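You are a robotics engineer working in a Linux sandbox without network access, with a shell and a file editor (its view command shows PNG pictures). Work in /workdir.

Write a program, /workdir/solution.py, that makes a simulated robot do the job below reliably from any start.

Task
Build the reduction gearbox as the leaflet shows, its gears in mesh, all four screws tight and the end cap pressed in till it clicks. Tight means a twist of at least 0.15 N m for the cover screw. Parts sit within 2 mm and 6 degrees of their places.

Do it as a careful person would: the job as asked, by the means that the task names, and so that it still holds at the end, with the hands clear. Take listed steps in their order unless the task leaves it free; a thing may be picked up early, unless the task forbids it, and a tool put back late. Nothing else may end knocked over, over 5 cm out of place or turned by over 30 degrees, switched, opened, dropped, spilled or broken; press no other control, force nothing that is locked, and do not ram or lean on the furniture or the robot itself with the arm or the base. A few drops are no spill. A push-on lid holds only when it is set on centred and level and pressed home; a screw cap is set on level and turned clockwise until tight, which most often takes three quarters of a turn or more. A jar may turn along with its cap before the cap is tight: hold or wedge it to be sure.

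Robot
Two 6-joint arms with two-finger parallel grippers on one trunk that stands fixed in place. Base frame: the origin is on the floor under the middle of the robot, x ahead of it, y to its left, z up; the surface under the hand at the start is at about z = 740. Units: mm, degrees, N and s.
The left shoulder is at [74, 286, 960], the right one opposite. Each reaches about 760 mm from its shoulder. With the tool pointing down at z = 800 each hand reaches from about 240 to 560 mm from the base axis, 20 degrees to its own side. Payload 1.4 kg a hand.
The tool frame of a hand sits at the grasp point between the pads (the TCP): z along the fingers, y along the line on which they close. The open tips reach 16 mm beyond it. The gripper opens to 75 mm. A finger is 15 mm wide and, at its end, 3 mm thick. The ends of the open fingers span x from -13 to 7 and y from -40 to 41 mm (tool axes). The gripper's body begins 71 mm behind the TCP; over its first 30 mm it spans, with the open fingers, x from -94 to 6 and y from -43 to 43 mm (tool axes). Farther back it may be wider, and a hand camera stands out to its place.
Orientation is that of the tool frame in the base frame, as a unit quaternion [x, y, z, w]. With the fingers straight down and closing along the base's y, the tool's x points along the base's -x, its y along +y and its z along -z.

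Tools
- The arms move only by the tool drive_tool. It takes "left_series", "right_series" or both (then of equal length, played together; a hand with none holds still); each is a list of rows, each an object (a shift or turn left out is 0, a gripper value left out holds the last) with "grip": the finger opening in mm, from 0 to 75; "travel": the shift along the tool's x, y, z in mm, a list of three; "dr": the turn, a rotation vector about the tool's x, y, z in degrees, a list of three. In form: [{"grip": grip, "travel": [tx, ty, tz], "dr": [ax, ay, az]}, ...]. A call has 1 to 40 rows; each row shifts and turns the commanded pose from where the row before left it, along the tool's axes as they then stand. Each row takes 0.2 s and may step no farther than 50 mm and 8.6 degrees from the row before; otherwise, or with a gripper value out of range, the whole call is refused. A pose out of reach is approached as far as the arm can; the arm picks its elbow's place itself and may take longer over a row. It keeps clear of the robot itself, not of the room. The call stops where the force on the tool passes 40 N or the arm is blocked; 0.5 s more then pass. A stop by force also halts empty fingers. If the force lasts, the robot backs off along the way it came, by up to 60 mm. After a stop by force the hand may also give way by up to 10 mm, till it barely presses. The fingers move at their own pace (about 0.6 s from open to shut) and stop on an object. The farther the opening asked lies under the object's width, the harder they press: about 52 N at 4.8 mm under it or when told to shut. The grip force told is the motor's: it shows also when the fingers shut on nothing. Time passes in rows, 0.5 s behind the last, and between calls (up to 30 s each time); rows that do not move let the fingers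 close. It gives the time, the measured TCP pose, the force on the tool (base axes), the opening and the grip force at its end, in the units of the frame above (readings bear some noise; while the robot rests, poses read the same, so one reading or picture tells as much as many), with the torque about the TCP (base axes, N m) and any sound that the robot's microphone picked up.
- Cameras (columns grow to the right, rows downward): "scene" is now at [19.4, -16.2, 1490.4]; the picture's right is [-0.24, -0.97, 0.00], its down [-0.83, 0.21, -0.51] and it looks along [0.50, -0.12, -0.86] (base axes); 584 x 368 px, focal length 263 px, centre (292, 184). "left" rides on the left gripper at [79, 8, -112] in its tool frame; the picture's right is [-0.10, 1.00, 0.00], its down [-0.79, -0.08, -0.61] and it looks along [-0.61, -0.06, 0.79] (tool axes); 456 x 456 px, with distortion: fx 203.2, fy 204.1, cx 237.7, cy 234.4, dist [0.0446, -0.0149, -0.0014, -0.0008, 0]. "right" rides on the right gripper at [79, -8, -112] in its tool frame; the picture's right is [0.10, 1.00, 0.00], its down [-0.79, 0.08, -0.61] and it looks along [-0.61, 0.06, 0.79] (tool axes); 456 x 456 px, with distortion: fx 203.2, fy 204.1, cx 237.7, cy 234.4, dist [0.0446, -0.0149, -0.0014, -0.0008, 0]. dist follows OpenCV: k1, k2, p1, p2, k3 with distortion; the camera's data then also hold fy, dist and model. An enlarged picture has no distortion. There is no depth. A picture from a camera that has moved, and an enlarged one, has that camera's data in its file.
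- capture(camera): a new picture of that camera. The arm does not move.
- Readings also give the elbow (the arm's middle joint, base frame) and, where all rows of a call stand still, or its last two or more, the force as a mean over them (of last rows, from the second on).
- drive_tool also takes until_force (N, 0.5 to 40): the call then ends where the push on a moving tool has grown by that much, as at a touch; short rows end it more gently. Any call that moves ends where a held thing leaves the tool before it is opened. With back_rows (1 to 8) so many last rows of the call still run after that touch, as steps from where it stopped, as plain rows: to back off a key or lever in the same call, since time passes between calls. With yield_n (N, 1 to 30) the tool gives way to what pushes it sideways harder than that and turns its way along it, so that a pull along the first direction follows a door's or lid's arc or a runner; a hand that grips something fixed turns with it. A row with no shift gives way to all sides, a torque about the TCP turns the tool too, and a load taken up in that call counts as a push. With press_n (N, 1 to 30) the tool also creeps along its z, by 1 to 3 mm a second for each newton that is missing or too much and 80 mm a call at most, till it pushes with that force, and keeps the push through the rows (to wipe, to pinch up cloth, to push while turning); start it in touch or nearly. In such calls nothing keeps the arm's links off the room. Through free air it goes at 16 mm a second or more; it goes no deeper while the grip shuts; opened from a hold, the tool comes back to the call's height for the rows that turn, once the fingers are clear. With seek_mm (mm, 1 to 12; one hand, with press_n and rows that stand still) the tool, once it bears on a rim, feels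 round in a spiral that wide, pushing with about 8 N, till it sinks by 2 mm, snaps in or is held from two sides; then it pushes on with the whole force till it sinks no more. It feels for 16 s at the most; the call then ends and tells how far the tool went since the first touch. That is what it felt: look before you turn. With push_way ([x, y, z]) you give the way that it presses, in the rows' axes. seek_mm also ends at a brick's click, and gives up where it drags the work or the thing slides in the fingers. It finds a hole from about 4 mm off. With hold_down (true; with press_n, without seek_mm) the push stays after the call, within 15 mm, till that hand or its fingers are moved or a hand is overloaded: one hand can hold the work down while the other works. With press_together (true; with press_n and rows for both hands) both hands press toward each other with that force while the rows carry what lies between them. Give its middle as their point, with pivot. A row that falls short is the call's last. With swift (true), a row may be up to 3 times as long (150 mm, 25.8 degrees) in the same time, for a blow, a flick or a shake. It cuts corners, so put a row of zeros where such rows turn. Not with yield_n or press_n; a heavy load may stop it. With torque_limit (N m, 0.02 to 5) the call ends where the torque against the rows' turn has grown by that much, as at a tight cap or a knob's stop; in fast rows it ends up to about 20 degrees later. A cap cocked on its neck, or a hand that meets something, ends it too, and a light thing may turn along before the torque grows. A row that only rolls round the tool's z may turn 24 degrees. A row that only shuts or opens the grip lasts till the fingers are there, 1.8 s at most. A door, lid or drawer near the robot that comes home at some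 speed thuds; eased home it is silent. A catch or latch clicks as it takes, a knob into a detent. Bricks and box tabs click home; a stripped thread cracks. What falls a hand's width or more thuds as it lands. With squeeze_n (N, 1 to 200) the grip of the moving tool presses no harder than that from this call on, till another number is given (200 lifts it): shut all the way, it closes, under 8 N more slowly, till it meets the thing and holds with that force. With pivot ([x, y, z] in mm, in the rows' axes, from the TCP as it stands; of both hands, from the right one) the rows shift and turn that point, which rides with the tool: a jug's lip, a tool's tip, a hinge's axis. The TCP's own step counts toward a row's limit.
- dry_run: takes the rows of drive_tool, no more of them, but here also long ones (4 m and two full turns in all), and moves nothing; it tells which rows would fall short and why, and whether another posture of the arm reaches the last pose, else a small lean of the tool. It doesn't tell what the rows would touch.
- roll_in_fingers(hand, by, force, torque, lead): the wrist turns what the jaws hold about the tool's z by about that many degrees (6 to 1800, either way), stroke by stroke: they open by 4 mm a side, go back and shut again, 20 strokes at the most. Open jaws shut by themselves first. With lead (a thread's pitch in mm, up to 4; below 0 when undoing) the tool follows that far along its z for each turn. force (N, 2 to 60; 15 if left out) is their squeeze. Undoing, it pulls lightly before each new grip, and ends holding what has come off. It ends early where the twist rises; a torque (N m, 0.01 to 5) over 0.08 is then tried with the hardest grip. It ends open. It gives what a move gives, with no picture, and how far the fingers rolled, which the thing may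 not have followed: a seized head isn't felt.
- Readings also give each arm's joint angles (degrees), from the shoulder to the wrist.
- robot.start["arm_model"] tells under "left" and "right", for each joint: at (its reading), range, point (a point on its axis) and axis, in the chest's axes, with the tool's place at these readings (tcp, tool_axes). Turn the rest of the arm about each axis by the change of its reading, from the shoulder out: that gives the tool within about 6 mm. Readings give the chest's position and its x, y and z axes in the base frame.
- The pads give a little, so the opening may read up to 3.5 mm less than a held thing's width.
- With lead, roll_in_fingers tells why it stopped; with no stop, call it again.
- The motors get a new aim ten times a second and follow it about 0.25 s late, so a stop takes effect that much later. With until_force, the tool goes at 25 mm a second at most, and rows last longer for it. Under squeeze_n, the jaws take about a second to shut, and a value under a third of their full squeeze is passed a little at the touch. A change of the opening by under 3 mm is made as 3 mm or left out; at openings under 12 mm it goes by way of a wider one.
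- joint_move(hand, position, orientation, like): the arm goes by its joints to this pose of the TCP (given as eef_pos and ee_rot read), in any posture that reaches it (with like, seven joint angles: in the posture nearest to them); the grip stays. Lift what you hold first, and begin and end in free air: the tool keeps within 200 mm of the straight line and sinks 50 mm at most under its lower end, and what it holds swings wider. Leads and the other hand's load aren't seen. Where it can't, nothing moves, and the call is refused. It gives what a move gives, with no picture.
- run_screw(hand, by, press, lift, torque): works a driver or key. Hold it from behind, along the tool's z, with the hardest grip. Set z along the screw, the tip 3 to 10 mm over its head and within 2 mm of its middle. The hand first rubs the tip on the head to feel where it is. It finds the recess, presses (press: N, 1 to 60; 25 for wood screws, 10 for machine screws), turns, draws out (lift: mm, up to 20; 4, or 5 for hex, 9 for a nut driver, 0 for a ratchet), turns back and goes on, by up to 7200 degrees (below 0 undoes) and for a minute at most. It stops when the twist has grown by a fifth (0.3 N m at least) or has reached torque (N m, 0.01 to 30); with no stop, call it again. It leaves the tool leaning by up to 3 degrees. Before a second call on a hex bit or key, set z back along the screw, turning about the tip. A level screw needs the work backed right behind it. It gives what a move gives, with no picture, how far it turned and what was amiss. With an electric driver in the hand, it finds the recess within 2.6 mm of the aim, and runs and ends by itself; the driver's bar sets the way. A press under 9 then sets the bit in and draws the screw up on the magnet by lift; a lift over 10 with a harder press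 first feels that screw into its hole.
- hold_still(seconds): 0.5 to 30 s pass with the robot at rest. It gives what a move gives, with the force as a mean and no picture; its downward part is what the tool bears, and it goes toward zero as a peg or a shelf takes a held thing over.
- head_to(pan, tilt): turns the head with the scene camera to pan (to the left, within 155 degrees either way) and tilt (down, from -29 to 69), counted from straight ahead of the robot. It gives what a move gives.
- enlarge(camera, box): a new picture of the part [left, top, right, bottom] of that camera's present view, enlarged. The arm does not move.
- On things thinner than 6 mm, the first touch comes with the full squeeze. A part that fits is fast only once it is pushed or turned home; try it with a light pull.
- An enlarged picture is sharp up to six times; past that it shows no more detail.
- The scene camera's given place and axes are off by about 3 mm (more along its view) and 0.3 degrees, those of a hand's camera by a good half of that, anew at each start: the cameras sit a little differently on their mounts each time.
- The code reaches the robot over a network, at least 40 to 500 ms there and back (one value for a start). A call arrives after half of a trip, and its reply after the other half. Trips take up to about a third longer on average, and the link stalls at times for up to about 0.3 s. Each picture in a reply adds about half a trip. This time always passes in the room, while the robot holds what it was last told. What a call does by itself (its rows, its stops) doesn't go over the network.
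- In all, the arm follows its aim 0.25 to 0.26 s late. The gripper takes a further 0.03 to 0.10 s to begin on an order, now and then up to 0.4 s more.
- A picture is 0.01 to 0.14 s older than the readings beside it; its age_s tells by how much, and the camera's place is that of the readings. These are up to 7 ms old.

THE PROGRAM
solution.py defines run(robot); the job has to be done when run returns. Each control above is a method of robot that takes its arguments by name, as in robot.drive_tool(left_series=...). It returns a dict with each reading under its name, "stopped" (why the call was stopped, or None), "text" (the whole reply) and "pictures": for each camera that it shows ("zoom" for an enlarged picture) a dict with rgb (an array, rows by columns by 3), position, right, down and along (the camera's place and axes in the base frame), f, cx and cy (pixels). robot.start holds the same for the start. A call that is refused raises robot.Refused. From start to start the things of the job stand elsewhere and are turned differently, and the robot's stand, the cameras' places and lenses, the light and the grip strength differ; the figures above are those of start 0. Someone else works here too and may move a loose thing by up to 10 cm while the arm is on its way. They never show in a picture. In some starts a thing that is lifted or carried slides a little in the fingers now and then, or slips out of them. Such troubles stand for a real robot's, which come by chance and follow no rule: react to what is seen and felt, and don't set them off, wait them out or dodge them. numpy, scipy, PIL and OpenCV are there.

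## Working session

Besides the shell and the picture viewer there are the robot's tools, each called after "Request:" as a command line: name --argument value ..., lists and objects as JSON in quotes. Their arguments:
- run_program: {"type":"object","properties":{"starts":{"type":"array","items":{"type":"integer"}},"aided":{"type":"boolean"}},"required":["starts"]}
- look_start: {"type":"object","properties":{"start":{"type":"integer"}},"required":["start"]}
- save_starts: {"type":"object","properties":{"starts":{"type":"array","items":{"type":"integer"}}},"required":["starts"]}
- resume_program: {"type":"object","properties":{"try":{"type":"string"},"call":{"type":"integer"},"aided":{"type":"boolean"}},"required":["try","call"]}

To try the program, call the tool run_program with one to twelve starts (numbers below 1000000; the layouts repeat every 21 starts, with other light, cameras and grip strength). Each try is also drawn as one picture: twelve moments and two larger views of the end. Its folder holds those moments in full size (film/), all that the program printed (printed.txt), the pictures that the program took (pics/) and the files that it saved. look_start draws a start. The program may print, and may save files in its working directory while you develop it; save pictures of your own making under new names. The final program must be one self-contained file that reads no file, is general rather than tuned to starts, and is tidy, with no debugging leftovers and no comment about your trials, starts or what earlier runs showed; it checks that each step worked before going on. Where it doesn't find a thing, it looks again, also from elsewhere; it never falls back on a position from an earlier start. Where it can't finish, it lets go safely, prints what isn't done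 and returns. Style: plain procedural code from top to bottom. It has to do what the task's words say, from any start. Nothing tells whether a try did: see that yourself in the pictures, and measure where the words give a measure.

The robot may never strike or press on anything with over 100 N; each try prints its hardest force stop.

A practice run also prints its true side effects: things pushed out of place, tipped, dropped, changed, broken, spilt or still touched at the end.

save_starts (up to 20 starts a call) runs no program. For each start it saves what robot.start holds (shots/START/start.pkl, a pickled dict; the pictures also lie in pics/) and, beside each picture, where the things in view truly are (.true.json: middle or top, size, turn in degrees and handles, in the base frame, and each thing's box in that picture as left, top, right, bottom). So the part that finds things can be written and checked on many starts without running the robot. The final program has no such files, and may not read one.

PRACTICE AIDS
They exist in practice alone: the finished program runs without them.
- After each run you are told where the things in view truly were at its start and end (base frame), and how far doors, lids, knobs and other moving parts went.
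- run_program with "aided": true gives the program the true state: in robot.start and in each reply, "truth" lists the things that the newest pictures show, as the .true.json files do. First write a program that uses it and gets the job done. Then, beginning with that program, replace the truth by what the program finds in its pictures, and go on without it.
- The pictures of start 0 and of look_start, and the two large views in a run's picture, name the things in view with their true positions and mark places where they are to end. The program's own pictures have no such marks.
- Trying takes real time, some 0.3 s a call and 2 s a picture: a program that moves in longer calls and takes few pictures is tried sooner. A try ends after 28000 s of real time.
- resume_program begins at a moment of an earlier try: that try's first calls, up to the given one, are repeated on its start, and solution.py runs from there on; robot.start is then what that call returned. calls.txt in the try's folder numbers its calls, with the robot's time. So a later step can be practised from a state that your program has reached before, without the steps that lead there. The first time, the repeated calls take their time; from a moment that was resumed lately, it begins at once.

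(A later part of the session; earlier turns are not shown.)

```bash
cd /workdir; mkdir -p v; cat > mont.py <<'E'
import sys,cv2,numpy as np
def mont(files,out,cols=2,scale=1.0):
    ims=[cv2.imread(f) if isinstance(f,str) else f for f in files]
    ims=[cv2.resize(i,None,fx=scale,fy=scale,interpolation=cv2.INTER_CUBIC if scale>1 else cv2.INTER_AREA) for i in ims]
    h=max(i.shape[0] for i in ims); w=max(i.shape[1] for i in ims)
    rows=(len(ims)+cols-1)//cols
    M=np.zeros((rows*h,cols*w,3),np.uint8)
    for k,i in enumerate(ims):
        M[k//cols*h:k//cols*h+i.shape[0],k%cols*w:k%cols*w+i.shape[1]]=i
        if isinstance(files[k],str): cv2.putText(M,files[k].split('/')[-1][:-4],(k%cols*w+3,k//cols*h+12),0,0.4,(0,255,255),1)
    cv2.imwrite(out,M)
if __name__=='__main__':
    mont(sys.argv[4:],sys.argv[1],int(sys.argv[2]),float(sys.argv[3]))
E
python3 mont.py v/a.png 2 1.4 runs/003_start1/pics/00[5-8]_zoom.png
```

```text
(no output)
```

View /workdir/v/a.png

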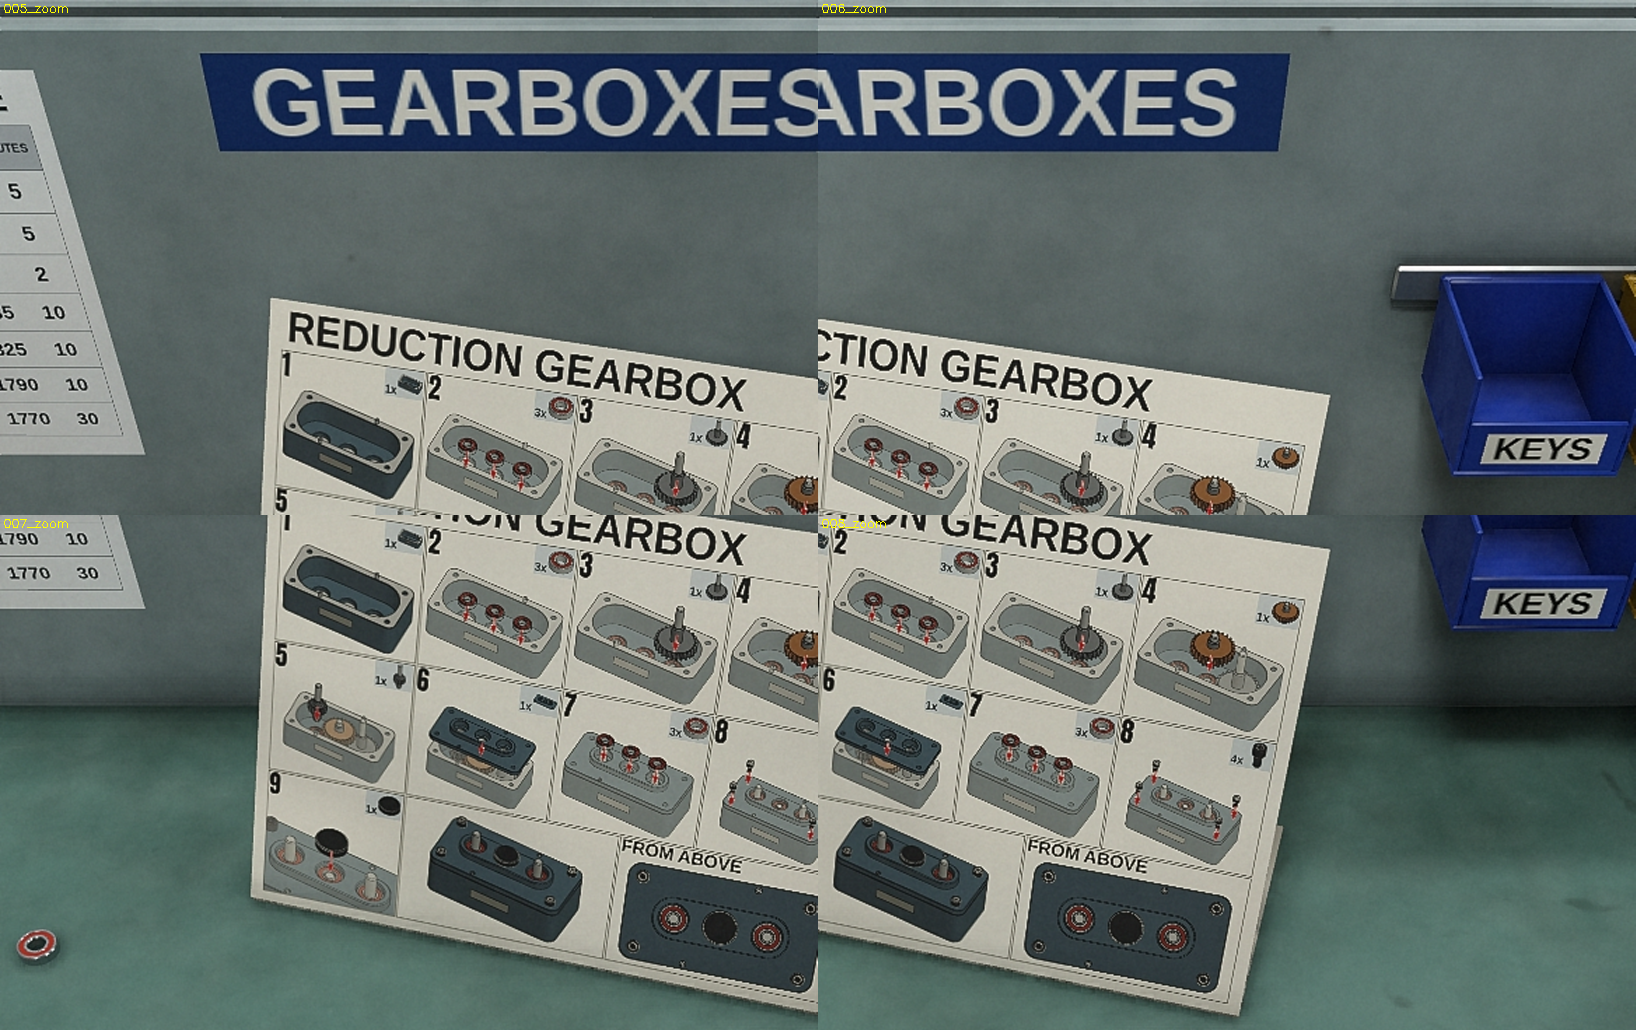

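```bash
cd /workdir; cat > solution.py <<'E'
import numpy as np
from scipy.spatial.transform import Rotation as Rot
def proj(p,X):
    d=np.array(X,float)-p['position']
    return np.array([d@p['right'],d@p['down']])/(d@p['along'])*p['f']+[p['cx'],p['cy']]
def run(robot):
    r=robot.joint_move(hand='left',position=[200,450,1000],orientation=[0,1,0,0])
    r=robot.joint_move(hand='right',position=[200,-450,1000],orientation=[0,1,0,0])
    r=robot.head_to(pan=0,tilt=55)
    r=robot.capture(camera='scene')
    p=r['pictures']['scene']
    print(r.keys())
    for X in ([508,82,769],[509,219,780],[545,445,780],[393,277,768],[571,-267,749],[480,-300,780],[350,-200,750],[330,-20,745]):
        u,v=proj(p,X)
        r=robot.enlarge(camera='scene',box=[u-48,v-30,u+48,v+30])
        print(r['text'])
    for u,v in ((275,95),(330,100),(275,125),(330,130)):
        r=robot.enlarge(camera='scene',box=[u-36,v-22,u+36,v+22])
    r=robot.joint_move(hand='left',position=[508,82,900],orientation=[0,1,0,0])
    print(r['text'],r['pictures'].keys())
    print(r['truth'])
    r=robot.capture(camera='left')
    r=robot.enlarge(camera='left',box=[114,60,342,288])
    print({k:(v if k!='rgb' else v.shape) for k,v in r['pictures']['zoom'].items()})
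    r=robot.drive_tool(left_series=[{'grip':20},{'grip':20}])
    print(r['text'],r['pictures'].keys())
    r=robot.capture(camera='left')
    r=robot.joint_move(hand='left',position=[520,330,880],orientation=[0,1,0,0])
    r=robot.capture(camera='left')
    r=robot.enlarge(camera='left',box=[14,60,242,288])
    r=robot.enlarge(camera='left',box=[214,60,442,288])
    r=robot.joint_move(hand='right',position=[520,-280,900],orientation=[0,1,0,0])
    r=robot.capture(camera='right')
    r=robot.enlarge(camera='right',box=[114,60,342,288])
    r=robot.joint_move(hand='right',position=[380,-200,820],orientation=[0,1,0,0])
    r=robot.capture(camera='right')
    r=robot.enlarge(camera='right',box=[114,60,342,288])
E
```

```text
(no output)
```

Request:
run_program --starts '[1]' --aided true

```text
start 1: the program crashed; ended at 11 s after 17 calls; force stops 0; side effects: none; picture: runs/004_start1/film.png
truly, at the start (base frame, mm): gearbox housing middle [508.0, 82.0, 769.0], turned -174.0 degrees; sealed bearing middle [603.0, 249.0, 744.0], turned 80.0 degrees; sealed bearing middle [422.0, 367.0, 744.0], turned -84.0 degrees; sealed bearing middle [516.0, 473.0, 744.0], turned 164.0 degrees; sealed bearing middle [386.0, 456.0, 744.0], turned -108.0 degrees; sealed bearing middle [358.0, 30.0, 744.0], turned 119.0 degrees; sealed bearing middle [717.0, 406.0, 744.0], turned 84.0 degrees; output shaft middle [509.0, 219.0, 780.0], turned -52.0 degrees; cluster gear shaft middle [393.0, 277.0, 768.0], turned -42.0 degrees; input pinion shaft middle [545.0, 445.0, 783.0], turned -141.0 degrees; gearbox cover middle [571.0, -267.0, 749.0], turned 102.0 degrees; end cap middle [539.0, -51.0, 746.0], turned 22.0 degrees; cover screw middle [318.0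, -56.0, 745.0], turned 84.0 degrees; cover screw middle [350.0, -178.0, 756.0], turned -90.0 degrees; cover screw middle [350.0, -222.0, 756.0], turned -90.0 degrees; cover screw middle [292.0, -214.0, 745.0], turned -104.0 degrees
truly, at the end (base frame, mm): gearbox housing middle [508.0, 82.0, 769.0], turned -174.0 degrees; sealed bearing middle [603.0, 249.0, 744.0], turned 80.0 degrees; sealed bearing middle [422.0, 367.0, 744.0], turned -84.0 degrees; sealed bearing middle [516.0, 473.0, 744.0], turned 164.0 degrees; sealed bearing middle [386.0, 456.0, 744.0], turned -108.0 degrees; sealed bearing middle [358.0, 30.0, 744.0], turned 119.0 degrees; sealed bearing middle [717.0, 406.0, 744.0], turned 84.0 degrees; output shaft middle [509.0, 219.0, 780.0], turned -52.0 degrees; cluster gear shaft middle [393.0, 277.0, 768.0], turned -42.0 degrees; input pinion shaft middle [545.0, 445.0, 783.0], turned -141.0 degrees; gearbox cover middle [571.0, -267.0, 749.0], turned 102.0 degrees; end cap middle [539.0, -51.0, 746.0], turned 22.0 degrees; cover screw middle [318.0, -56.0, 745.0], turned 84.0 degrees; cover screw middle [350.0, -178.0, 756.0], turned -90.0 degrees; cover screw middle [350.0, -222.0, 756.0], turned -90.0 degrees; cover screw middle [292.0, -214.0, 745.0], turned -104.0 degrees
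dict_keys(['stopped', 'text', 'taken', 'truth', 'pictures'])
6.08 times; it has an f, cx and cy of its own
6.08 times; it has an f, cx and cy of its own
6.08 times; it has an f, cx and cy of its own
6.08 times; it has an f, cx and cy of its own
6.08 times; it has an f, cx and cy of its own
6.08 times; it has an f, cx and cy of its own
6.08 times; it has an f, cx and cy of its own
6.08 times; it has an f, cx and cy of its own
Traceback (most recent call last):
  File "solution.py", line 19, in run
    r=robot.joint_move(hand='left',position=[508,82,900],orientation=[0,1,0,0])
Refused: it found no way there; nothing moved
```

```bash
cd /workdir; python3 mont.py v/a.png 3 1.0 runs/004_start1/pics/00[5-9]_zoom.png runs/004_start1/pics/01[0-2]_zoom.png;  python3 mont.py v/b.png 2 1.3 runs/004_start1/pics/01[3-6]_zoom.png
```

```text
(no output)
```

View /workdir/v/a.png

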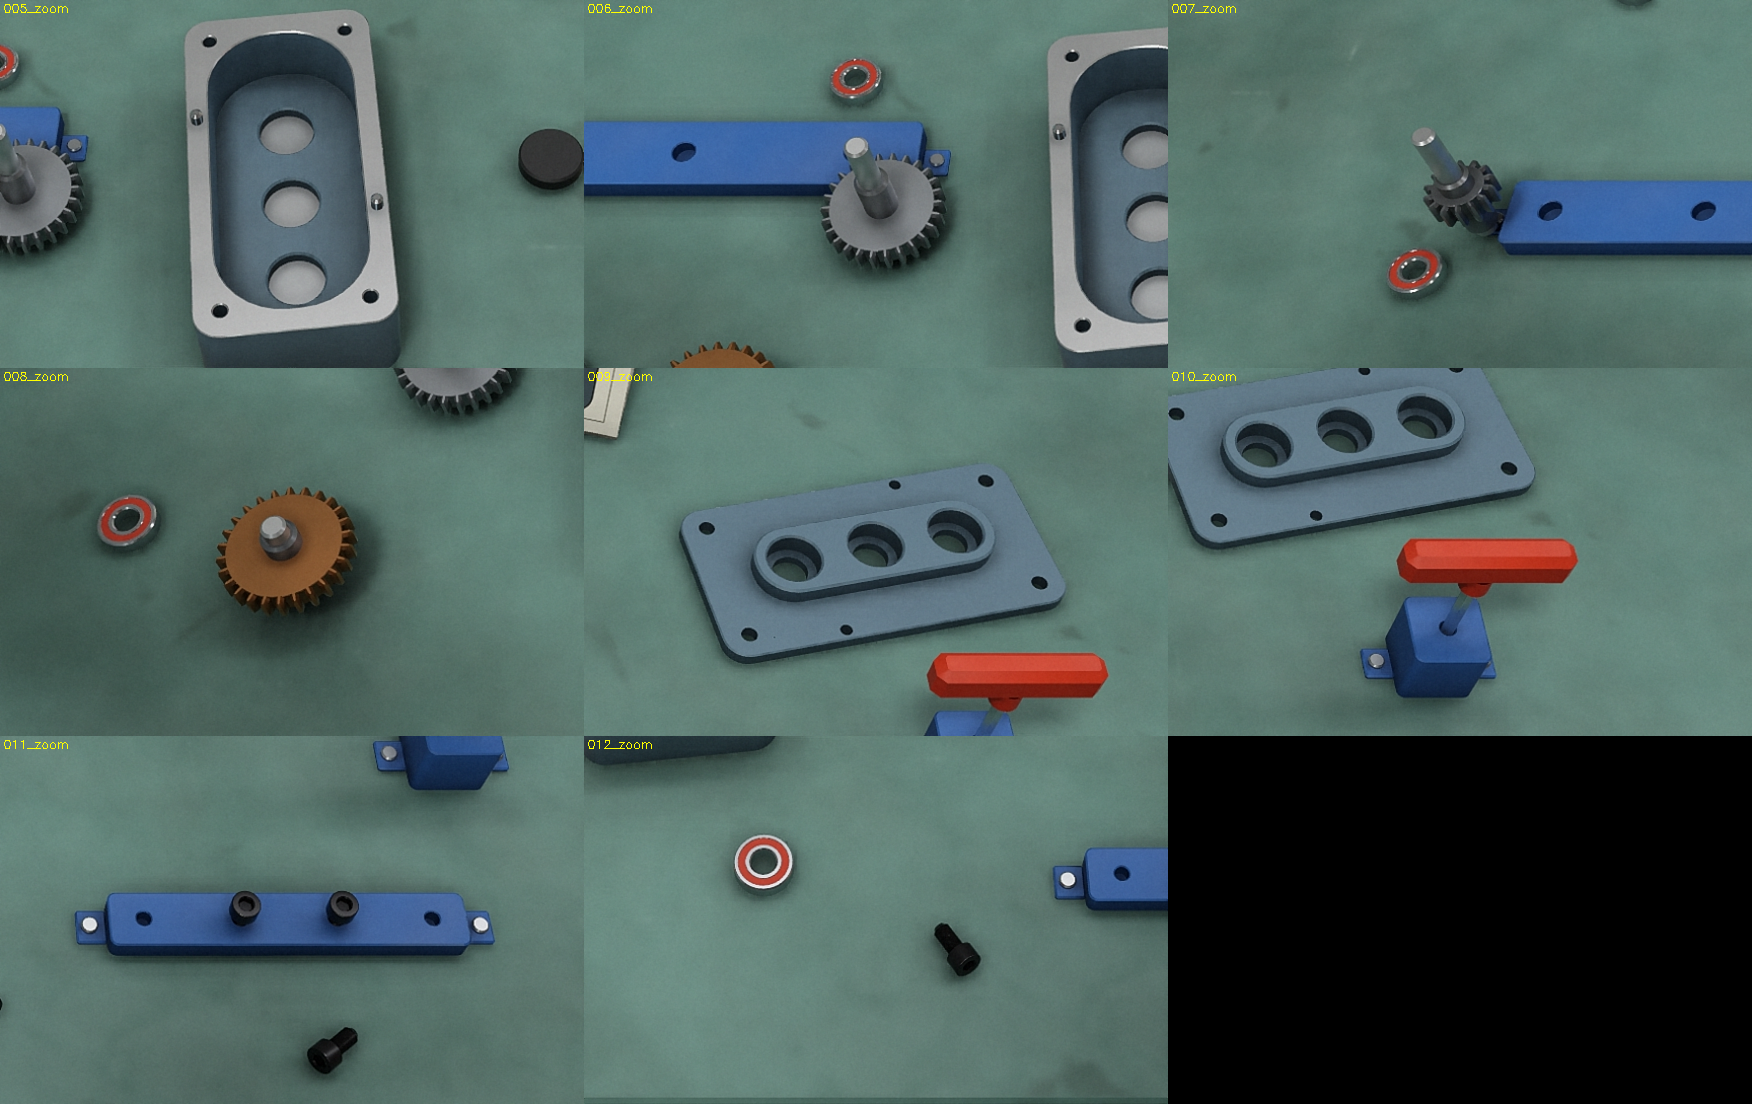

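View /workdir/v/b.png

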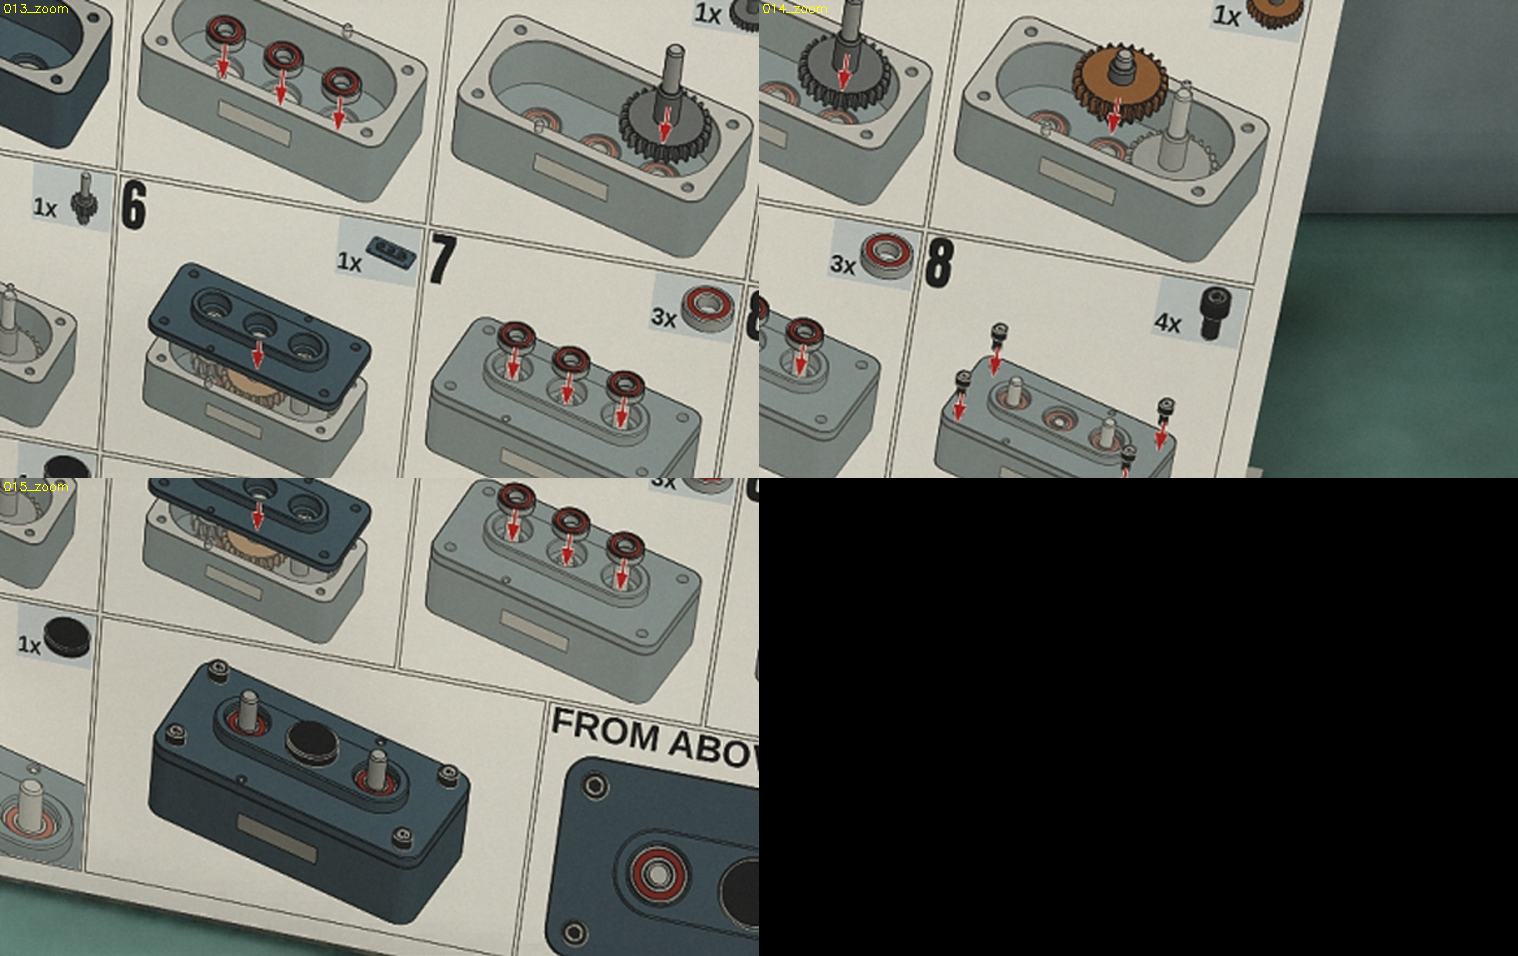

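```bash
cd /workdir; python3 - <<'E'
import pickle,cv2
from mont import mont
ims=[]
for s in range(20):
    st=pickle.load(open('shots/%d/start.pkl'%s,'rb'))
    im=st['pictures']['scene']['rgb'][:290,60:520,::-1].copy()
    cv2.putText(im,str(s),(3,20),0,0.7,(0,255,255),2)
    ims.append(im)
    print(s,[(c,p['f'],p['cx'],p['cy'],p['rgb'].shape) for c,p in st['pictures'].items()], st['pictures']['left']['dist'])
mont(ims,'v/a.png',4,1.0)
E
```

```text
0 [('scene', 263.4, 292.0, 184.0, (368, 584, 3)), ('right', 203.2, 237.7, 234.4, (456, 456, 3)), ('left', 203.2, 237.7, 234.4, (456, 456, 3))] [ 0.0446 -0.0149 -0.0014 -0.0008  0.    ]
1 [('scene', 286.7, 292.0, 184.0, (368, 584, 3)), ('right', 203.2, 237.7, 234.4, (456, 456, 3)), ('left', 203.2, 237.7, 234.4, (456, 456, 3))] [ 0.0446 -0.0149 -0.0014 -0.0008  0.    ]
2 [('scene', 299.8, 292.0, 184.0, (368, 584, 3)), ('right', 203.2, 237.7, 234.4, (456, 456, 3)), ('left', 203.2, 237.7, 234.4, (456, 456, 3))] [ 0.0446 -0.0149 -0.0014 -0.0008  0.    ]
3 [('scene', 272.6, 292.0, 184.0, (368, 584, 3)), ('right', 203.2, 237.7, 234.4, (456, 456, 3)), ('left', 203.2, 237.7, 234.4, (456, 456, 3))] [ 0.0446 -0.0149 -0.0014 -0.0008  0.    ]
4 [('scene', 299.7, 292.0, 184.0, (368, 584, 3)), ('right', 203.2, 237.7, 234.4, (456, 456, 3)), ('left', 203.2, 237.7, 234.4, (456, 456, 3))] [ 0.0446 -0.0149 -0.0014 -0.0008  0.    ]
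5 [('scene', 299.6, 292.0, 184.0, (368, 584, 3)), ('right', 203.2, 237.7, 234.4, (456, 456, 3)), ('left', 203.2, 237.7, 234.4, (456, 456, 3))] [ 0.0446 -0.0149 -0.0014 -0.0008  0.    ]
6 [('scene', 237.4, 292.0, 184.0, (368, 584, 3)), ('right', 203.2, 237.7, 234.4, (456, 456, 3)), ('left', 203.2, 237.7, 234.4, (456, 456, 3))] [ 0.0446 -0.0149 -0.0014 -0.0008  0.    ]
7 [('scene', 220.9, 292.0, 184.0, (368, 584, 3)), ('right', 203.2, 237.7, 234.4, (456, 456, 3)), ('left', 203.2, 237.7, 234.4, (456, 456, 3))] [ 0.0446 -0.0149 -0.0014 -0.0008  0.    ]
8 [('scene', 284.7, 292.0, 184.0, (368, 584, 3)), ('right', 203.2, 237.7, 234.4, (456, 456, 3)), ('left', 203.2, 237.7, 234.4, (456, 456, 3))] [ 0.0446 -0.0149 -0.0014 -0.0008  0.    ]
9 [('scene', 221.0, 292.0, 184.0, (368, 584, 3)), ('right', 203.2, 237.7, 234.4, (456, 456, 3)), ('left', 203.2, 237.7, 234.4, (456, 456, 3))] [ 0.0446 -0.0149 -0.0014 -0.0008  0.    ]
10 [('scene', 276.0, 292.0, 184.0, (368, 584, 3)), ('right', 203.2, 237.7, 234.4, (456, 456, 3)), ('left', 203.2, 237.7, 234.4, (456, 456, 3))] [ 0.0446 -0.0149 -0.0014 -0.0008  0.    ]
11 [('scene', 236.7, 292.0, 184.0, (368, 584, 3)), ('right', 203.2, 237.7, 234.4, (456, 456, 3)), ('left', 203.2, 237.7, 234.4, (456, 456, 3))] [ 0.0446 -0.0149 -0.0014 -0.0008  0.    ]
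12 [('scene', 286.2, 292.0, 184.0, (368, 584, 3)), ('right', 203.2, 237.7, 234.4, (456, 456, 3)), ('left', 203.2, 237.7, 234.4, (456, 456, 3))] [ 0.0446 -0.0149 -0.0014 -0.0008  0.    ]
13 [('scene', 299.3, 292.0, 184.0, (368, 584, 3)), ('right', 203.2, 237.7, 234.4, (456, 456, 3)), ('left', 203.2, 237.7, 234.4, (456, 456, 3))] [ 0.0446 -0.0149 -0.0014 -0.0008  0.    ]
14 [('scene', 302.1, 292.0, 184.0, (368, 584, 3)), ('right', 203.2, 237.7, 234.4, (456, 456, 3)), ('left', 203.2, 237.7, 234.4, (456, 456, 3))] [ 0.0446 -0.0149 -0.0014 -0.0008  0.    ]
15 [('scene', 230.7, 292.0, 184.0, (368, 584, 3)), ('right', 203.2, 237.7, 234.4, (456, 456, 3)), ('left', 203.2, 237.7, 234.4, (456, 456, 3))] [ 0.0446 -0.0149 -0.0014 -0.0008  0.    ]
16 [('scene', 222.3, 292.0, 184.0, (368, 584, 3)), ('right', 203.2, 237.7, 234.4, (456, 456, 3)), ('left', 203.2, 237.7, 234.4, (456, 456, 3))] [ 0.0446 -0.0149 -0.0014 -0.0008  0.    ]
17 [('scene', 236.6, 292.0, 184.0, (368, 584, 3)), ('right', 203.2, 237.7, 234.4, (456, 456, 3)), ('left', 203.2, 237.7, 234.4, (456, 456, 3))] [ 0.0446 -0.0149 -0.0014 -0.0008  0.    ]
18 [('scene', 271.4, 292.0, 184.0, (368, 584, 3)), ('right', 203.2, 237.7, 234.4, (456, 456, 3)), ('left', 203.2, 237.7, 234.4, (456, 456, 3))] [ 0.0446 -0.0149 -0.0014 -0.0008  0.    ]
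19 [('scene', 219.8, 292.0, 184.0, (368, 584, 3)), ('right', 203.2, 237.7, 234.4, (456, 456, 3)), ('left', 203.2, 237.7, 234.4, (456, 456, 3))] [ 0.0446 -0.0149 -0.0014 -0.0008  0.    ]
```

View /workdir/v/a.png

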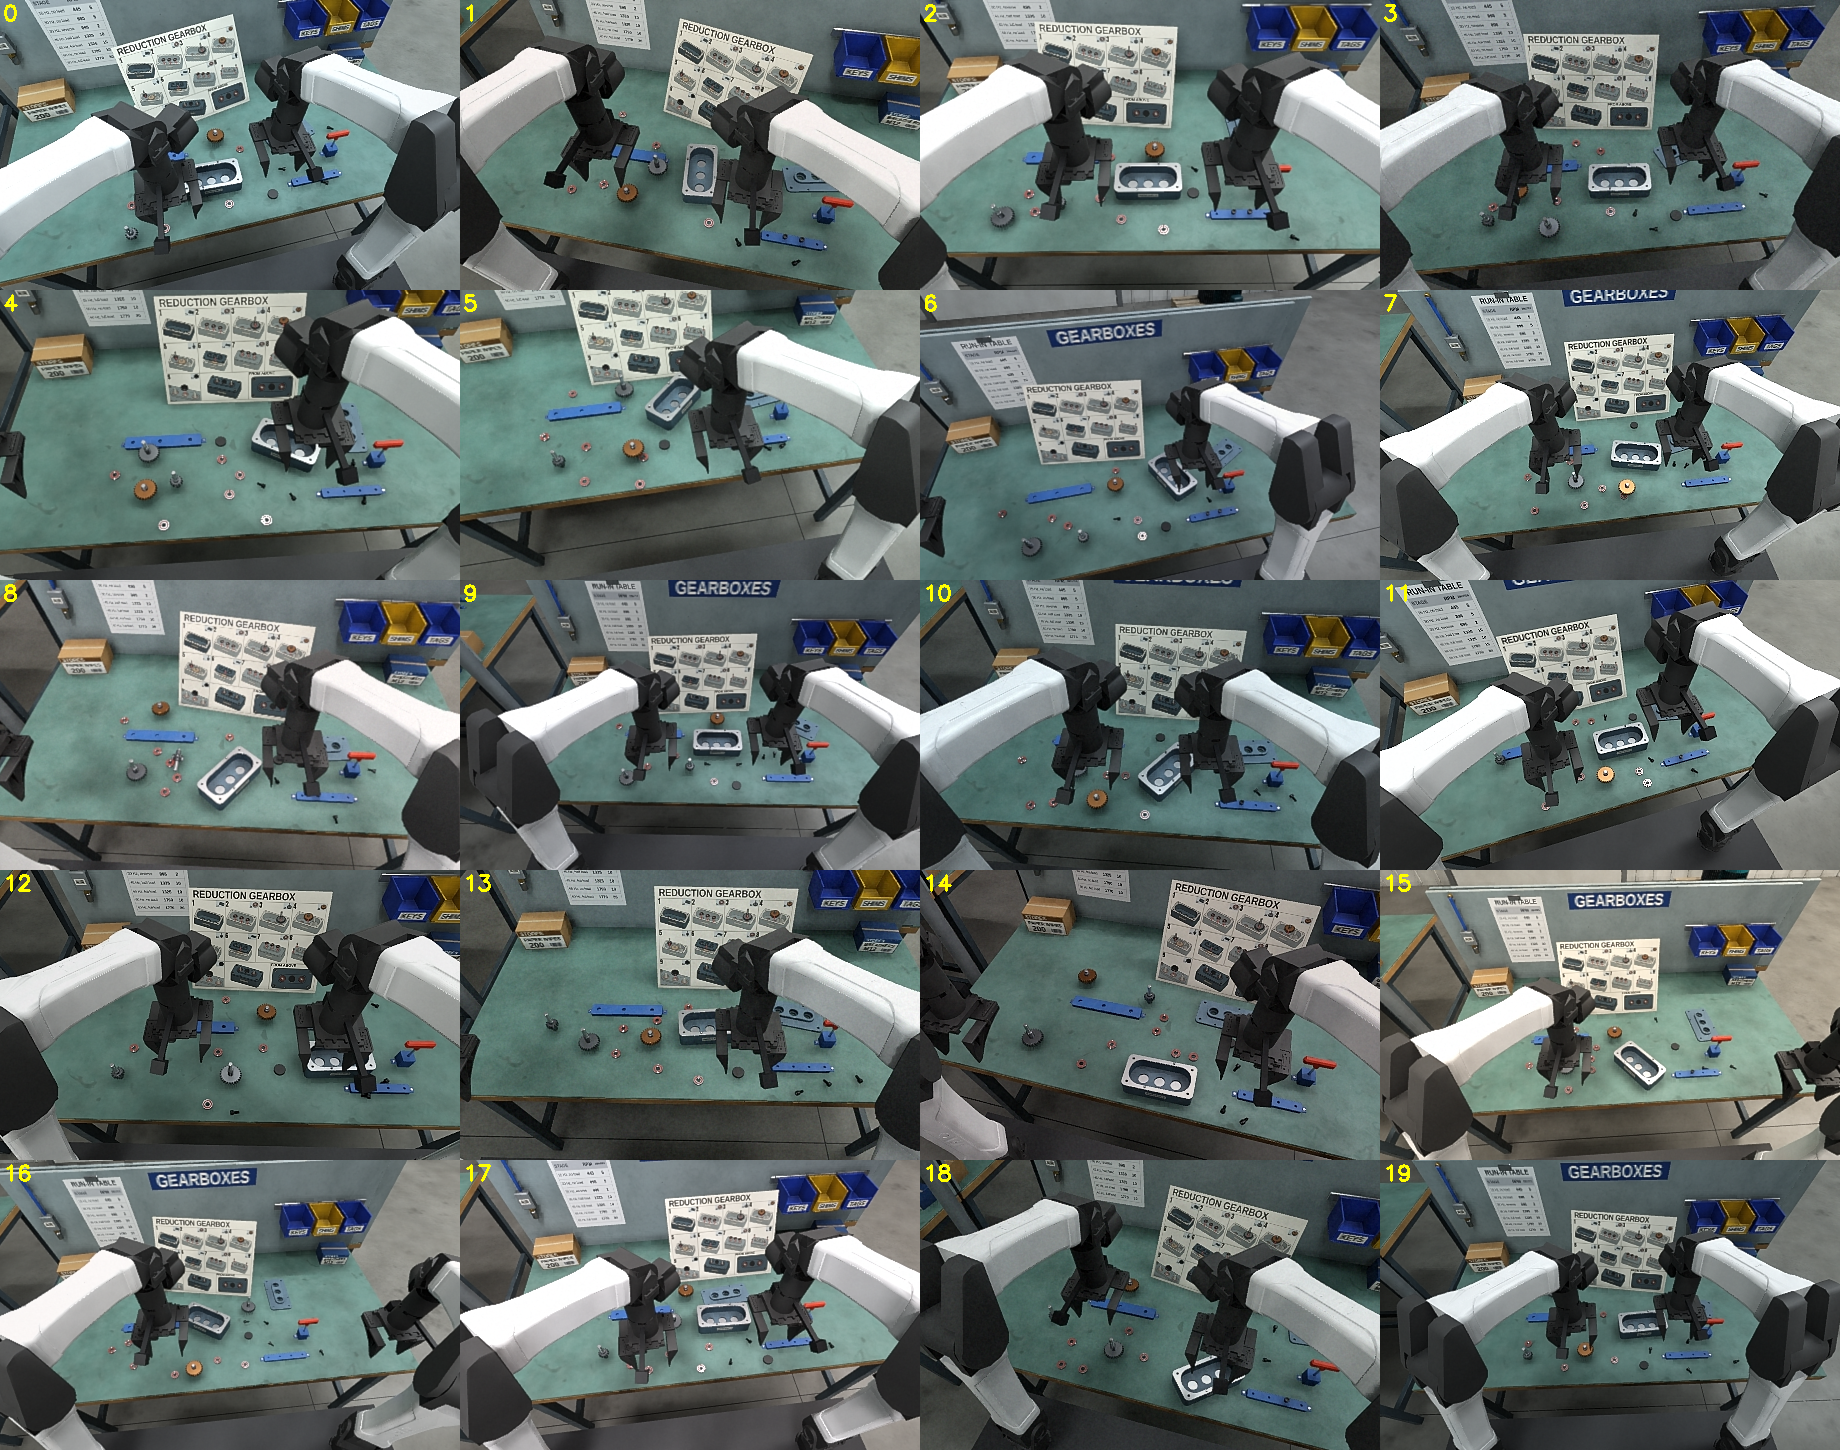

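```bash
cd /workdir; cat > kin.py <<'E'
import numpy as np
from scipy.spatial.transform import Rotation as Rot
SIDE={'left':1,'right':-1}
def rot(axis,deg):
    return Rot.from_rotvec(np.radians(deg)*np.asarray(axis,float)/np.linalg.norm(axis)).as_matrix()
X,Y,Z=np.eye(3)
LIM=np.array([[-148,173],[-88,118],[2,175],[-88,88],[2,178],[-118,118]],float)
def fk(h,q):
    s=SIDE[h]
    R=rot(Z,-s*q[0]); p=np.array([60,300*s,960.])+R@[20,0,0]
    R=R@rot(Y,q[1]); p=p+R@[0,0,264]
    R=R@rot(Y,q[2]); p=p+R@[-60,0,245]
    R=R@rot(Y,q[3]); p=p+R@[0,0,73.9]
    R=R@rot(X,-s*(q[4]-90))
    R=R@rot(Z,-s*q[5])
    return p+R@[44.2,0,166.3],R
def ik(h,p,R):
    s=SIDE[h]
    w=p-R@[44.2,0,166.3]-[60,300*s,960]
    a=np.arctan2(w[1],w[0])
    L=rot(Z,np.degrees(a)).T@R
    z=L[:,2]
    yaw=np.arcsin(np.clip(-z[1],-1,1)); pitch=np.arctan2(z[0],z[2])%(2*np.pi)
    M=(rot(Y,np.degrees(pitch))@rot(X,np.degrees(yaw))).T@L
    roll=np.arctan2(M[1,0],M[0,0])
    r=np.hypot(w[0],w[1])-20-73.9*np.sin(pitch); v=w[2]-73.9*np.cos(pitch)
    d=np.hypot(r,v); f=np.hypot(60,245)
    if d>264+f-1e-6: return None,264+f-d
    bend=np.arccos(np.clip((d*d-264**2-f*f)/(2*264*f),-1,1))
    q2=np.arctan2(r,v)-np.arctan2(f*np.sin(bend),264+f*np.cos(bend))
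    q3=bend+np.arctan2(60,245)
    q=np.degrees([-s*a,q2,q3,pitch-q2-q3,np.pi/2-s*yaw,-s*roll])
    return q,264+f-d
if __name__=='__main__':
    import pickle,json
    for s in range(3):
        st=pickle.load(open('shots/%d/start.pkl'%s,'rb'))
        for h in SIDE:
            q=np.delete(st['arm_model'][h]['at'],2)
            p,R=fk(h,q); print(p.round(1),st[h+'_eef_pos'],np.degrees(Rot.from_matrix(R.T@np.array(st['arm_model'][h]['tool_axes']).T).as_rotvec()).round(2), ik(h,p,R)[0]-q)
    D=np.diag([-1.,1,-1])
    for s in range(20):
        d=json.load(open('shots/%d/pics/000_scene.true.json'%s))
        out=[]
        for t in d['things']:
            c=np.array(t['centre'],float); c[2]=t['foot_top_z'][1]+8
            best=None
            for tilt in range(0,90,2):
                for h in SIDE:
                    a=np.degrees(np.arctan2(c[1]-300*SIDE[h],c[0]-60))
                    q,m=ik(h,c,rot(Z,a)@rot(Y,-tilt)@D)
                    if q is not None and m>8 and (q>LIM[:,0]).all() and (q<LIM[:,1]).all(): best=(h[0],tilt);break
                if best:break
            if not best or best[1]>0: out.append(t['name'].replace('gearbox ','').replace('sealed ','')+':'+str(best and best[0]+str(best[1])))
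        print(s,', '.join(out))
E
python3 kin.py
```

```text
[267.3  54.5 971. ] [267.5, 54.5, 971.0] [ 0. -0. -0.] [ 0.00000000e+00  1.06581410e-14 -4.26325641e-14  2.84217094e-14
  0.00000000e+00 -7.10542736e-15]
[ 327.1 -219.7  971.1] [327.3, -219.9, 970.8] [ 0. -0. -0.] [1.77635684e-15 0.00000000e+00 1.42108547e-14 0.00000000e+00
 0.00000000e+00 5.32907052e-15]
[300.4 256.5 995.9] [300.7, 256.4, 995.8] [ 0. -0.  0.] [-1.06581410e-14  9.32587341e-15 -5.68434189e-14  5.68434189e-14
  0.00000000e+00 -7.10542736e-15]
[270.9 -31.9 971.2] [271.1, -31.8, 971.0] [0.01 0.   0.  ] [-7.10542736e-15  0.00000000e+00  5.68434189e-14 -4.26325641e-14
  0.00000000e+00  0.00000000e+00]
[308.2 131.1 994.5] [308.5, 131.1, 994.4] [-0.01 -0.    0.01] [-3.55271368e-15  1.24344979e-14 -5.68434189e-14  2.84217094e-14
  0.00000000e+00 -1.06581410e-14]
[ 290.9 -163.1 1005.8] [291.2, -163.3, 1005.8] [-0.01 -0.   -0.  ] [-7.10542736e-15  5.32907052e-15 -2.84217094e-14  1.42108547e-14
  0.00000000e+00 -7.10542736e-15]
0 bearing:r12, bearing:l22, bearing:l34, cluster gear shaft:r32, cover:r18, cover screw:r26
1 housing:l6, bearing:l16, bearing:l2, bearing:l46, input pinion shaft:l10, cover:r8, end cap:r14
2 housing:l14, bearing:l22, cluster gear shaft:r34, cover:r44, cover screw:r10
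3 bearing:l36, bearing:l26, bearing:r30, cover:r10
4 bearing:l8, cover:r10, end cap:l20
5 housing:r46, bearing:l6, bearing:l8, bearing:l20, bearing:l66, output shaft:l68, cluster gear shaft:l8, cover:r36, end cap:r18, cover screw:r8, red hex key:r18
6 housing:r2, bearing:l36, cluster gear shaft:l18, cover:r20
7 input pinion shaft:l16, cover:r6, end cap:r30
8 bearing:l30, bearing:l32, cluster gear shaft:l40, cover:r10, end cap:r4
9 housing:r14, bearing:r24, bearing:l24, bearing:l2, cluster gear shaft:r40, cover:r34
10 housing:r12, bearing:l2, input pinion shaft:l44, cover:r16, end cap:l40, cover screw:r28
11 bearing:r24, bearing:r32, output shaft:l14, cover:r12, end cap:r10, cover screw:r20
12 bearing:l22, bearing:l44, cluster gear shaft:r24, cover:r14, cover screw:r32
13 housing:r24, bearing:l24, bearing:l10, bearing:l46, cluster gear shaft:l6, input pinion shaft:l14, cover:r24, red hex key:r6
14 bearing:l8, bearing:l8, bearing:l2, bearing:l22, cluster gear shaft:l40, input pinion shaft:l32, cover:r40, end cap:r16
15 bearing:l16, bearing:l46, bearing:l30, bearing:l6, cluster gear shaft:r40, input pinion shaft:l52, cover:r42, end cap:r10, red hex key:r10
16 housing:l28, output shaft:r34, cover:r46, end cap:r2, cover screw:r10
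17 housing:r2, output shaft:l22, cluster gear shaft:r44, cover:r28, cover screw:r14, red hex key:r2
18 bearing:l26, cluster gear shaft:l24, cover:r18, end cap:r16, cover screw:r10, cover screw:r14
19 housing:r8, bearing:l32, bearing:l34, output shaft:l50, cover:r24
```

```bash
cd /workdir; cat > head.py <<'E'
import numpy as np, time, pickle
from scipy.spatial.transform import Rotation as Rot
X,Y,Z=np.eye(3)
D=np.diag([-1.,1,-1])
def rot(axis,deg):
    return Rot.from_rotvec(np.radians(deg)*np.asarray(axis,float)/np.linalg.norm(axis)).as_matrix()
def ori(yaw,tilt=0): return rot(Z,yaw)@rot(Y,-tilt)@D
def proj(p,P):
    d=np.array(P,float)-p['position']
    return np.array([d@p['right'],d@p['down']])/(d@p['along'])*p['f']+[p['cx'],p['cy']]
def pose(r,h): return np.array(r[h+'_eef_pos']),Rot.from_quat(r[h+'_ee_rot']).as_matrix()
def rows_to(p0,R0,p1,R1,step=30):
    w=np.degrees(Rot.from_matrix(R0.T@R1).as_rotvec())
    n=int(max(1,np.ceil(np.linalg.norm(p1-p0)/step),np.ceil(np.linalg.norm(w)/8)))
    rows=[];R=R0
    for i in range(n):
        rows.append({'travel':(R.T@(p1-p0)/n).tolist(),'dr':(w/n).tolist()})
        R=R@Rot.from_rotvec(np.radians(w/n)).as_matrix()
    return rows
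E
cat head.py > solution.py; cat >> solution.py <<'E'
def run(robot):
    log=[]
    t0=time.time()
    r=robot.joint_move(hand='right',position=[200,-450,1000],orientation=[0,1,0,0])
    r=robot.head_to(pan=10,tilt=55)
    p1=np.array([480,120,900.]);R1=ori(-20,10)
    r=robot.joint_move(hand='left',position=p1.tolist(),orientation=Rot.from_matrix(R1).as_quat().tolist())
    print(r['text'],time.time()-t0)
    r=robot.drive_tool(left_series=[{'travel':[0,0,0]}])
    print(r['text'],r.keys(),r['pictures'].keys(),time.time()-t0)
    def show(r,lab):
        p,R=pose(r,'left'); print(lab,r['clock'],p,(R1.T@(p-p1)).round(1),np.degrees(Rot.from_matrix(R1.T@R).as_rotvec()).round(2),r['left_contact_force'],r['left_joint angles'],'%.1f'%(time.time()-t0))
    for ax in range(3):
        for sg in (1,-1):
            for k in range(5):
                t=[0,0,0];t[ax]=sg*1.0
                r=robot.drive_tool(left_series=[{'travel':t}]);show(r,t)
    r=robot.hold_still(seconds=2);show(r,'still')
    r=robot.capture(camera='left');print(time.time()-t0)
    r=robot.enlarge(camera='left',box=[114,60,342,288]);print(time.time()-t0,{k:(v if k!='rgb' else v.shape) for k,v in r['pictures']['zoom'].items()})
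    r=robot.drive_tool(left_series=[{'grip':20}]);print(r['text'])
    r=robot.capture(camera='left')
    r=robot.drive_tool(left_series=[{'grip':0}]);print(r['text'])
    r=robot.enlarge(camera='left',box=[160,170,310,320])
    r=robot.drive_tool(left_series=[{'grip':40}]);print(r['text'])
    r=robot.joint_move(hand='left',position=[400,0,1100],orientation=Rot.from_matrix(ori(-90,60)).as_quat().tolist())
    print(r['text'])
    r=robot.head_to(pan=0,tilt=45)
    p=robot.capture(camera='scene')['pictures']['scene']
    u,v=proj(p,[400,50,1110])
    r=robot.enlarge(camera='scene',box=[u-110,v-70,u+110,v+70])
    r=robot.joint_move(hand='left',position=[400,0,1100],orientation=Rot.from_matrix(ori(-90,90)@rot(Z,50)).as_quat().tolist())
    r=robot.enlarge(camera='scene',box=[u-110,v-70,u+110,v+70])
    print(r['text'])
E
```

```text
(no output)
```

Request:
run_program --starts '[1]'

```text
start 1: the program ran to its end; ended at 51 s after 48 calls; force stops 0; side effects: none; picture: runs/005_start1/film.png
truly, at the start (base frame, mm): gearbox housing middle [508.0, 82.0, 769.0], turned -174.0 degrees; sealed bearing middle [603.0, 249.0, 744.0], turned 80.0 degrees; sealed bearing middle [422.0, 367.0, 744.0], turned -84.0 degrees; sealed bearing middle [516.0, 473.0, 744.0], turned 164.0 degrees; sealed bearing middle [386.0, 456.0, 744.0], turned -108.0 degrees; sealed bearing middle [358.0, 30.0, 744.0], turned 119.0 degrees; sealed bearing middle [717.0, 406.0, 744.0], turned 84.0 degrees; output shaft middle [509.0, 219.0, 780.0], turned -52.0 degrees; cluster gear shaft middle [393.0, 277.0, 768.0], turned -42.0 degrees; input pinion shaft middle [545.0, 445.0, 783.0], turned -141.0 degrees; gearbox cover middle [571.0, -267.0, 749.0],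 turned 102.0 degrees; end cap middle [539.0, -51.0, 746.0], turned 22.0 degrees; cover screw middle [318.0, -56.0, 745.0], turned 84.0 degrees; cover screw middle [350.0, -178.0, 756.0], turned -90.0 degrees; cover screw middle [350.0, -222.0, 756.0], turned -90.0 degrees; cover screw middle [292.0, -214.0, 745.0], turned -104.0 degrees
truly, at the end (base frame, mm): gearbox housing middle [508.0, 82.0, 769.0], turned -174.0 degrees; sealed bearing middle [603.0, 249.0, 744.0], turned 80.0 degrees; sealed bearing middle [422.0, 367.0, 744.0], turned -84.0 degrees; sealed bearing middle [386.0, 456.0, 744.0], turned -108.0 degrees; sealed bearing middle [358.0, 30.0, 744.0], turned 119.0 degrees; sealed bearing middle [717.0, 406.0, 744.0], turned 84.0 degrees; output shaft middle [509.0, 219.0, 780.0], turned -52.0 degrees; cluster gear shaft middle [393.0, 277.0, 768.0], turned -42.0 degrees; gearbox cover middle [571.0, -267.0, 749.0], turned 102.0 degrees; end cap middle [539.0, -51.0, 746.0], turned 22.0 degrees; cover screw middle [318.0, -56.0, 745.0], turned 84.0 degrees; cover screw middle [350.0, -178.0, 756.0], turned -90.0 degrees; cover screw middle [350.0, -222.0, 756.0], turned -90.0 degrees; cover screw middle [292.0, -214.0, 745.0], turned -104.0 degrees; red hex key middle [440.0, -290.0, 796.0], turned -90.0 degrees
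eef_pos: [479.8, 120.7, 900.1]
left_ee_rot: [0.173, 0.981, -0.016, 0.086]
left_contact_force: [-2.2, -0.3, -0.5]
left_mean force: [-1.67, 0.94, -0.96]
left_wrist_torque: [0.03, -0.03, 0.0]
left_opening: 0.0
left_grip_force: 40.9
left_joint angles: [23.0, 44.8, 0.0, 59.7, 65.5, 90.4, 3.0]
left_elbow: [249.0, 219.0, 1146.9]
right_eef_pos: [199.6, -450.4, 1000.7]
right_ee_rot: [0.0, 1.0, -0.003, 0.001]
right_contact_force: [1.0, 0.3, -0.5]
right_mean force: [-0.06, -0.37, 0.04]
right_wrist_torque: [0.0, 0.02, -0.01]
right_opening: 74.9
right_grip_force: 0.1
right_joint angles: [-39.2, -7.6, 0.0, 107.0, 80.4, 90.2, -39.2]
right_elbow: [48.0, -290.0, 1222.0]
left joints allow a turn about the tool's z of: [120.0, -120.0]
chest position: [0.1, 0.0, 959.9]
chest axes: [[1.0, 0.0, 0.0], [0.0, 1.0, 0.0], [0.0, 0.0, 1.0]]
head pan, tilt: [10.0, 55.0]
clock: 44.8
left_eef_pos: [479.8, 120.7, 900.0]
left_ee_rot: [0.173, 0.981, -0.016, 0.086]
left_contact_force: [-0.7, 0.2, -0.6]
left_mean force: [-0.28, 0.08, -0.04]
left_wrist_torque: [0.0, 0.01, 0.01]
left_opening: 39.9
left_grip_force: 0.0
left_joint angles: [23.0, 44.8, 0.0, 59.7, 65.5, 90.4, 3.0]
left_elbow: [249.0, 219.0, 1146.9]
right_eef_pos: [199.6, -450.4, 1000.7]
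right_ee_rot: [0.0, 1.0, -0.003, 0.001]
right_contact_force: [-0.2, -1.1, 0.5]
right_mean force: [0.44, -0.34, -0.44]
right_wrist_torque: [-0.03, 0.02, 0.03]
right_opening: 74.9
right_grip_force: 0.1
right_joint angles: [-39.2, -7.6, 0.0, 107.0, 80.4, 90.2, -39.2]
right_elbow: [48.0, -290.0, 1222.0]
left joints allow a turn about the tool's z of: [120.0, -120.0]
chest position: [0.1, 0.0, 959.9]
chest axes: [[1.0, 0.0, 0.0], [0.0, 1.0, 0.0], [0.0, 0.0, 1.0]]
head pan, tilt: [10.0, 55.0]
clock: 46.2
left_eef_pos: [400.6, -0.8, 1100.0]
left_ee_rot: [0.612, 0.613, -0.354, 0.353]
left_contact_force: [1.1, -0.9, -0.2]
left_wrist_torque: [0.04, 0.0, 0.07]
left_opening: 39.9
left_grip_force: 0.0
left_joint angles: [27.6, 16.4, 0.0, 72.5, 52.2, 39.8, -43.5]
left_elbow: [144.0, 256.0, 1213.1]
right_eef_pos: [199.6, -450.4, 1000.7]
right_ee_rot: [0.0, 1.0, -0.003, 0.001]
right_contact_force: [-0.3, -1.4, 0.6]
right_wrist_torque: [-0.03, 0.01, 0.03]
right_opening: 74.9
right_grip_force: 0.0
right_joint angles: [-39.2, -7.6, 0.0, 107.0, 80.4, 90.2, -39.2]
right_elbow: [48.0, -290.0, 1222.0]
chest position: [0.1, 0.0, 959.9]
chest axes: [[1.0, 0.0, 0.0], [0.0, 1.0, 0.0], [0.0, 0.0, 1.0]]
head pan, tilt: [10.0, 55.0]
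2.63 times; it has an f, cx and cy of its own
```

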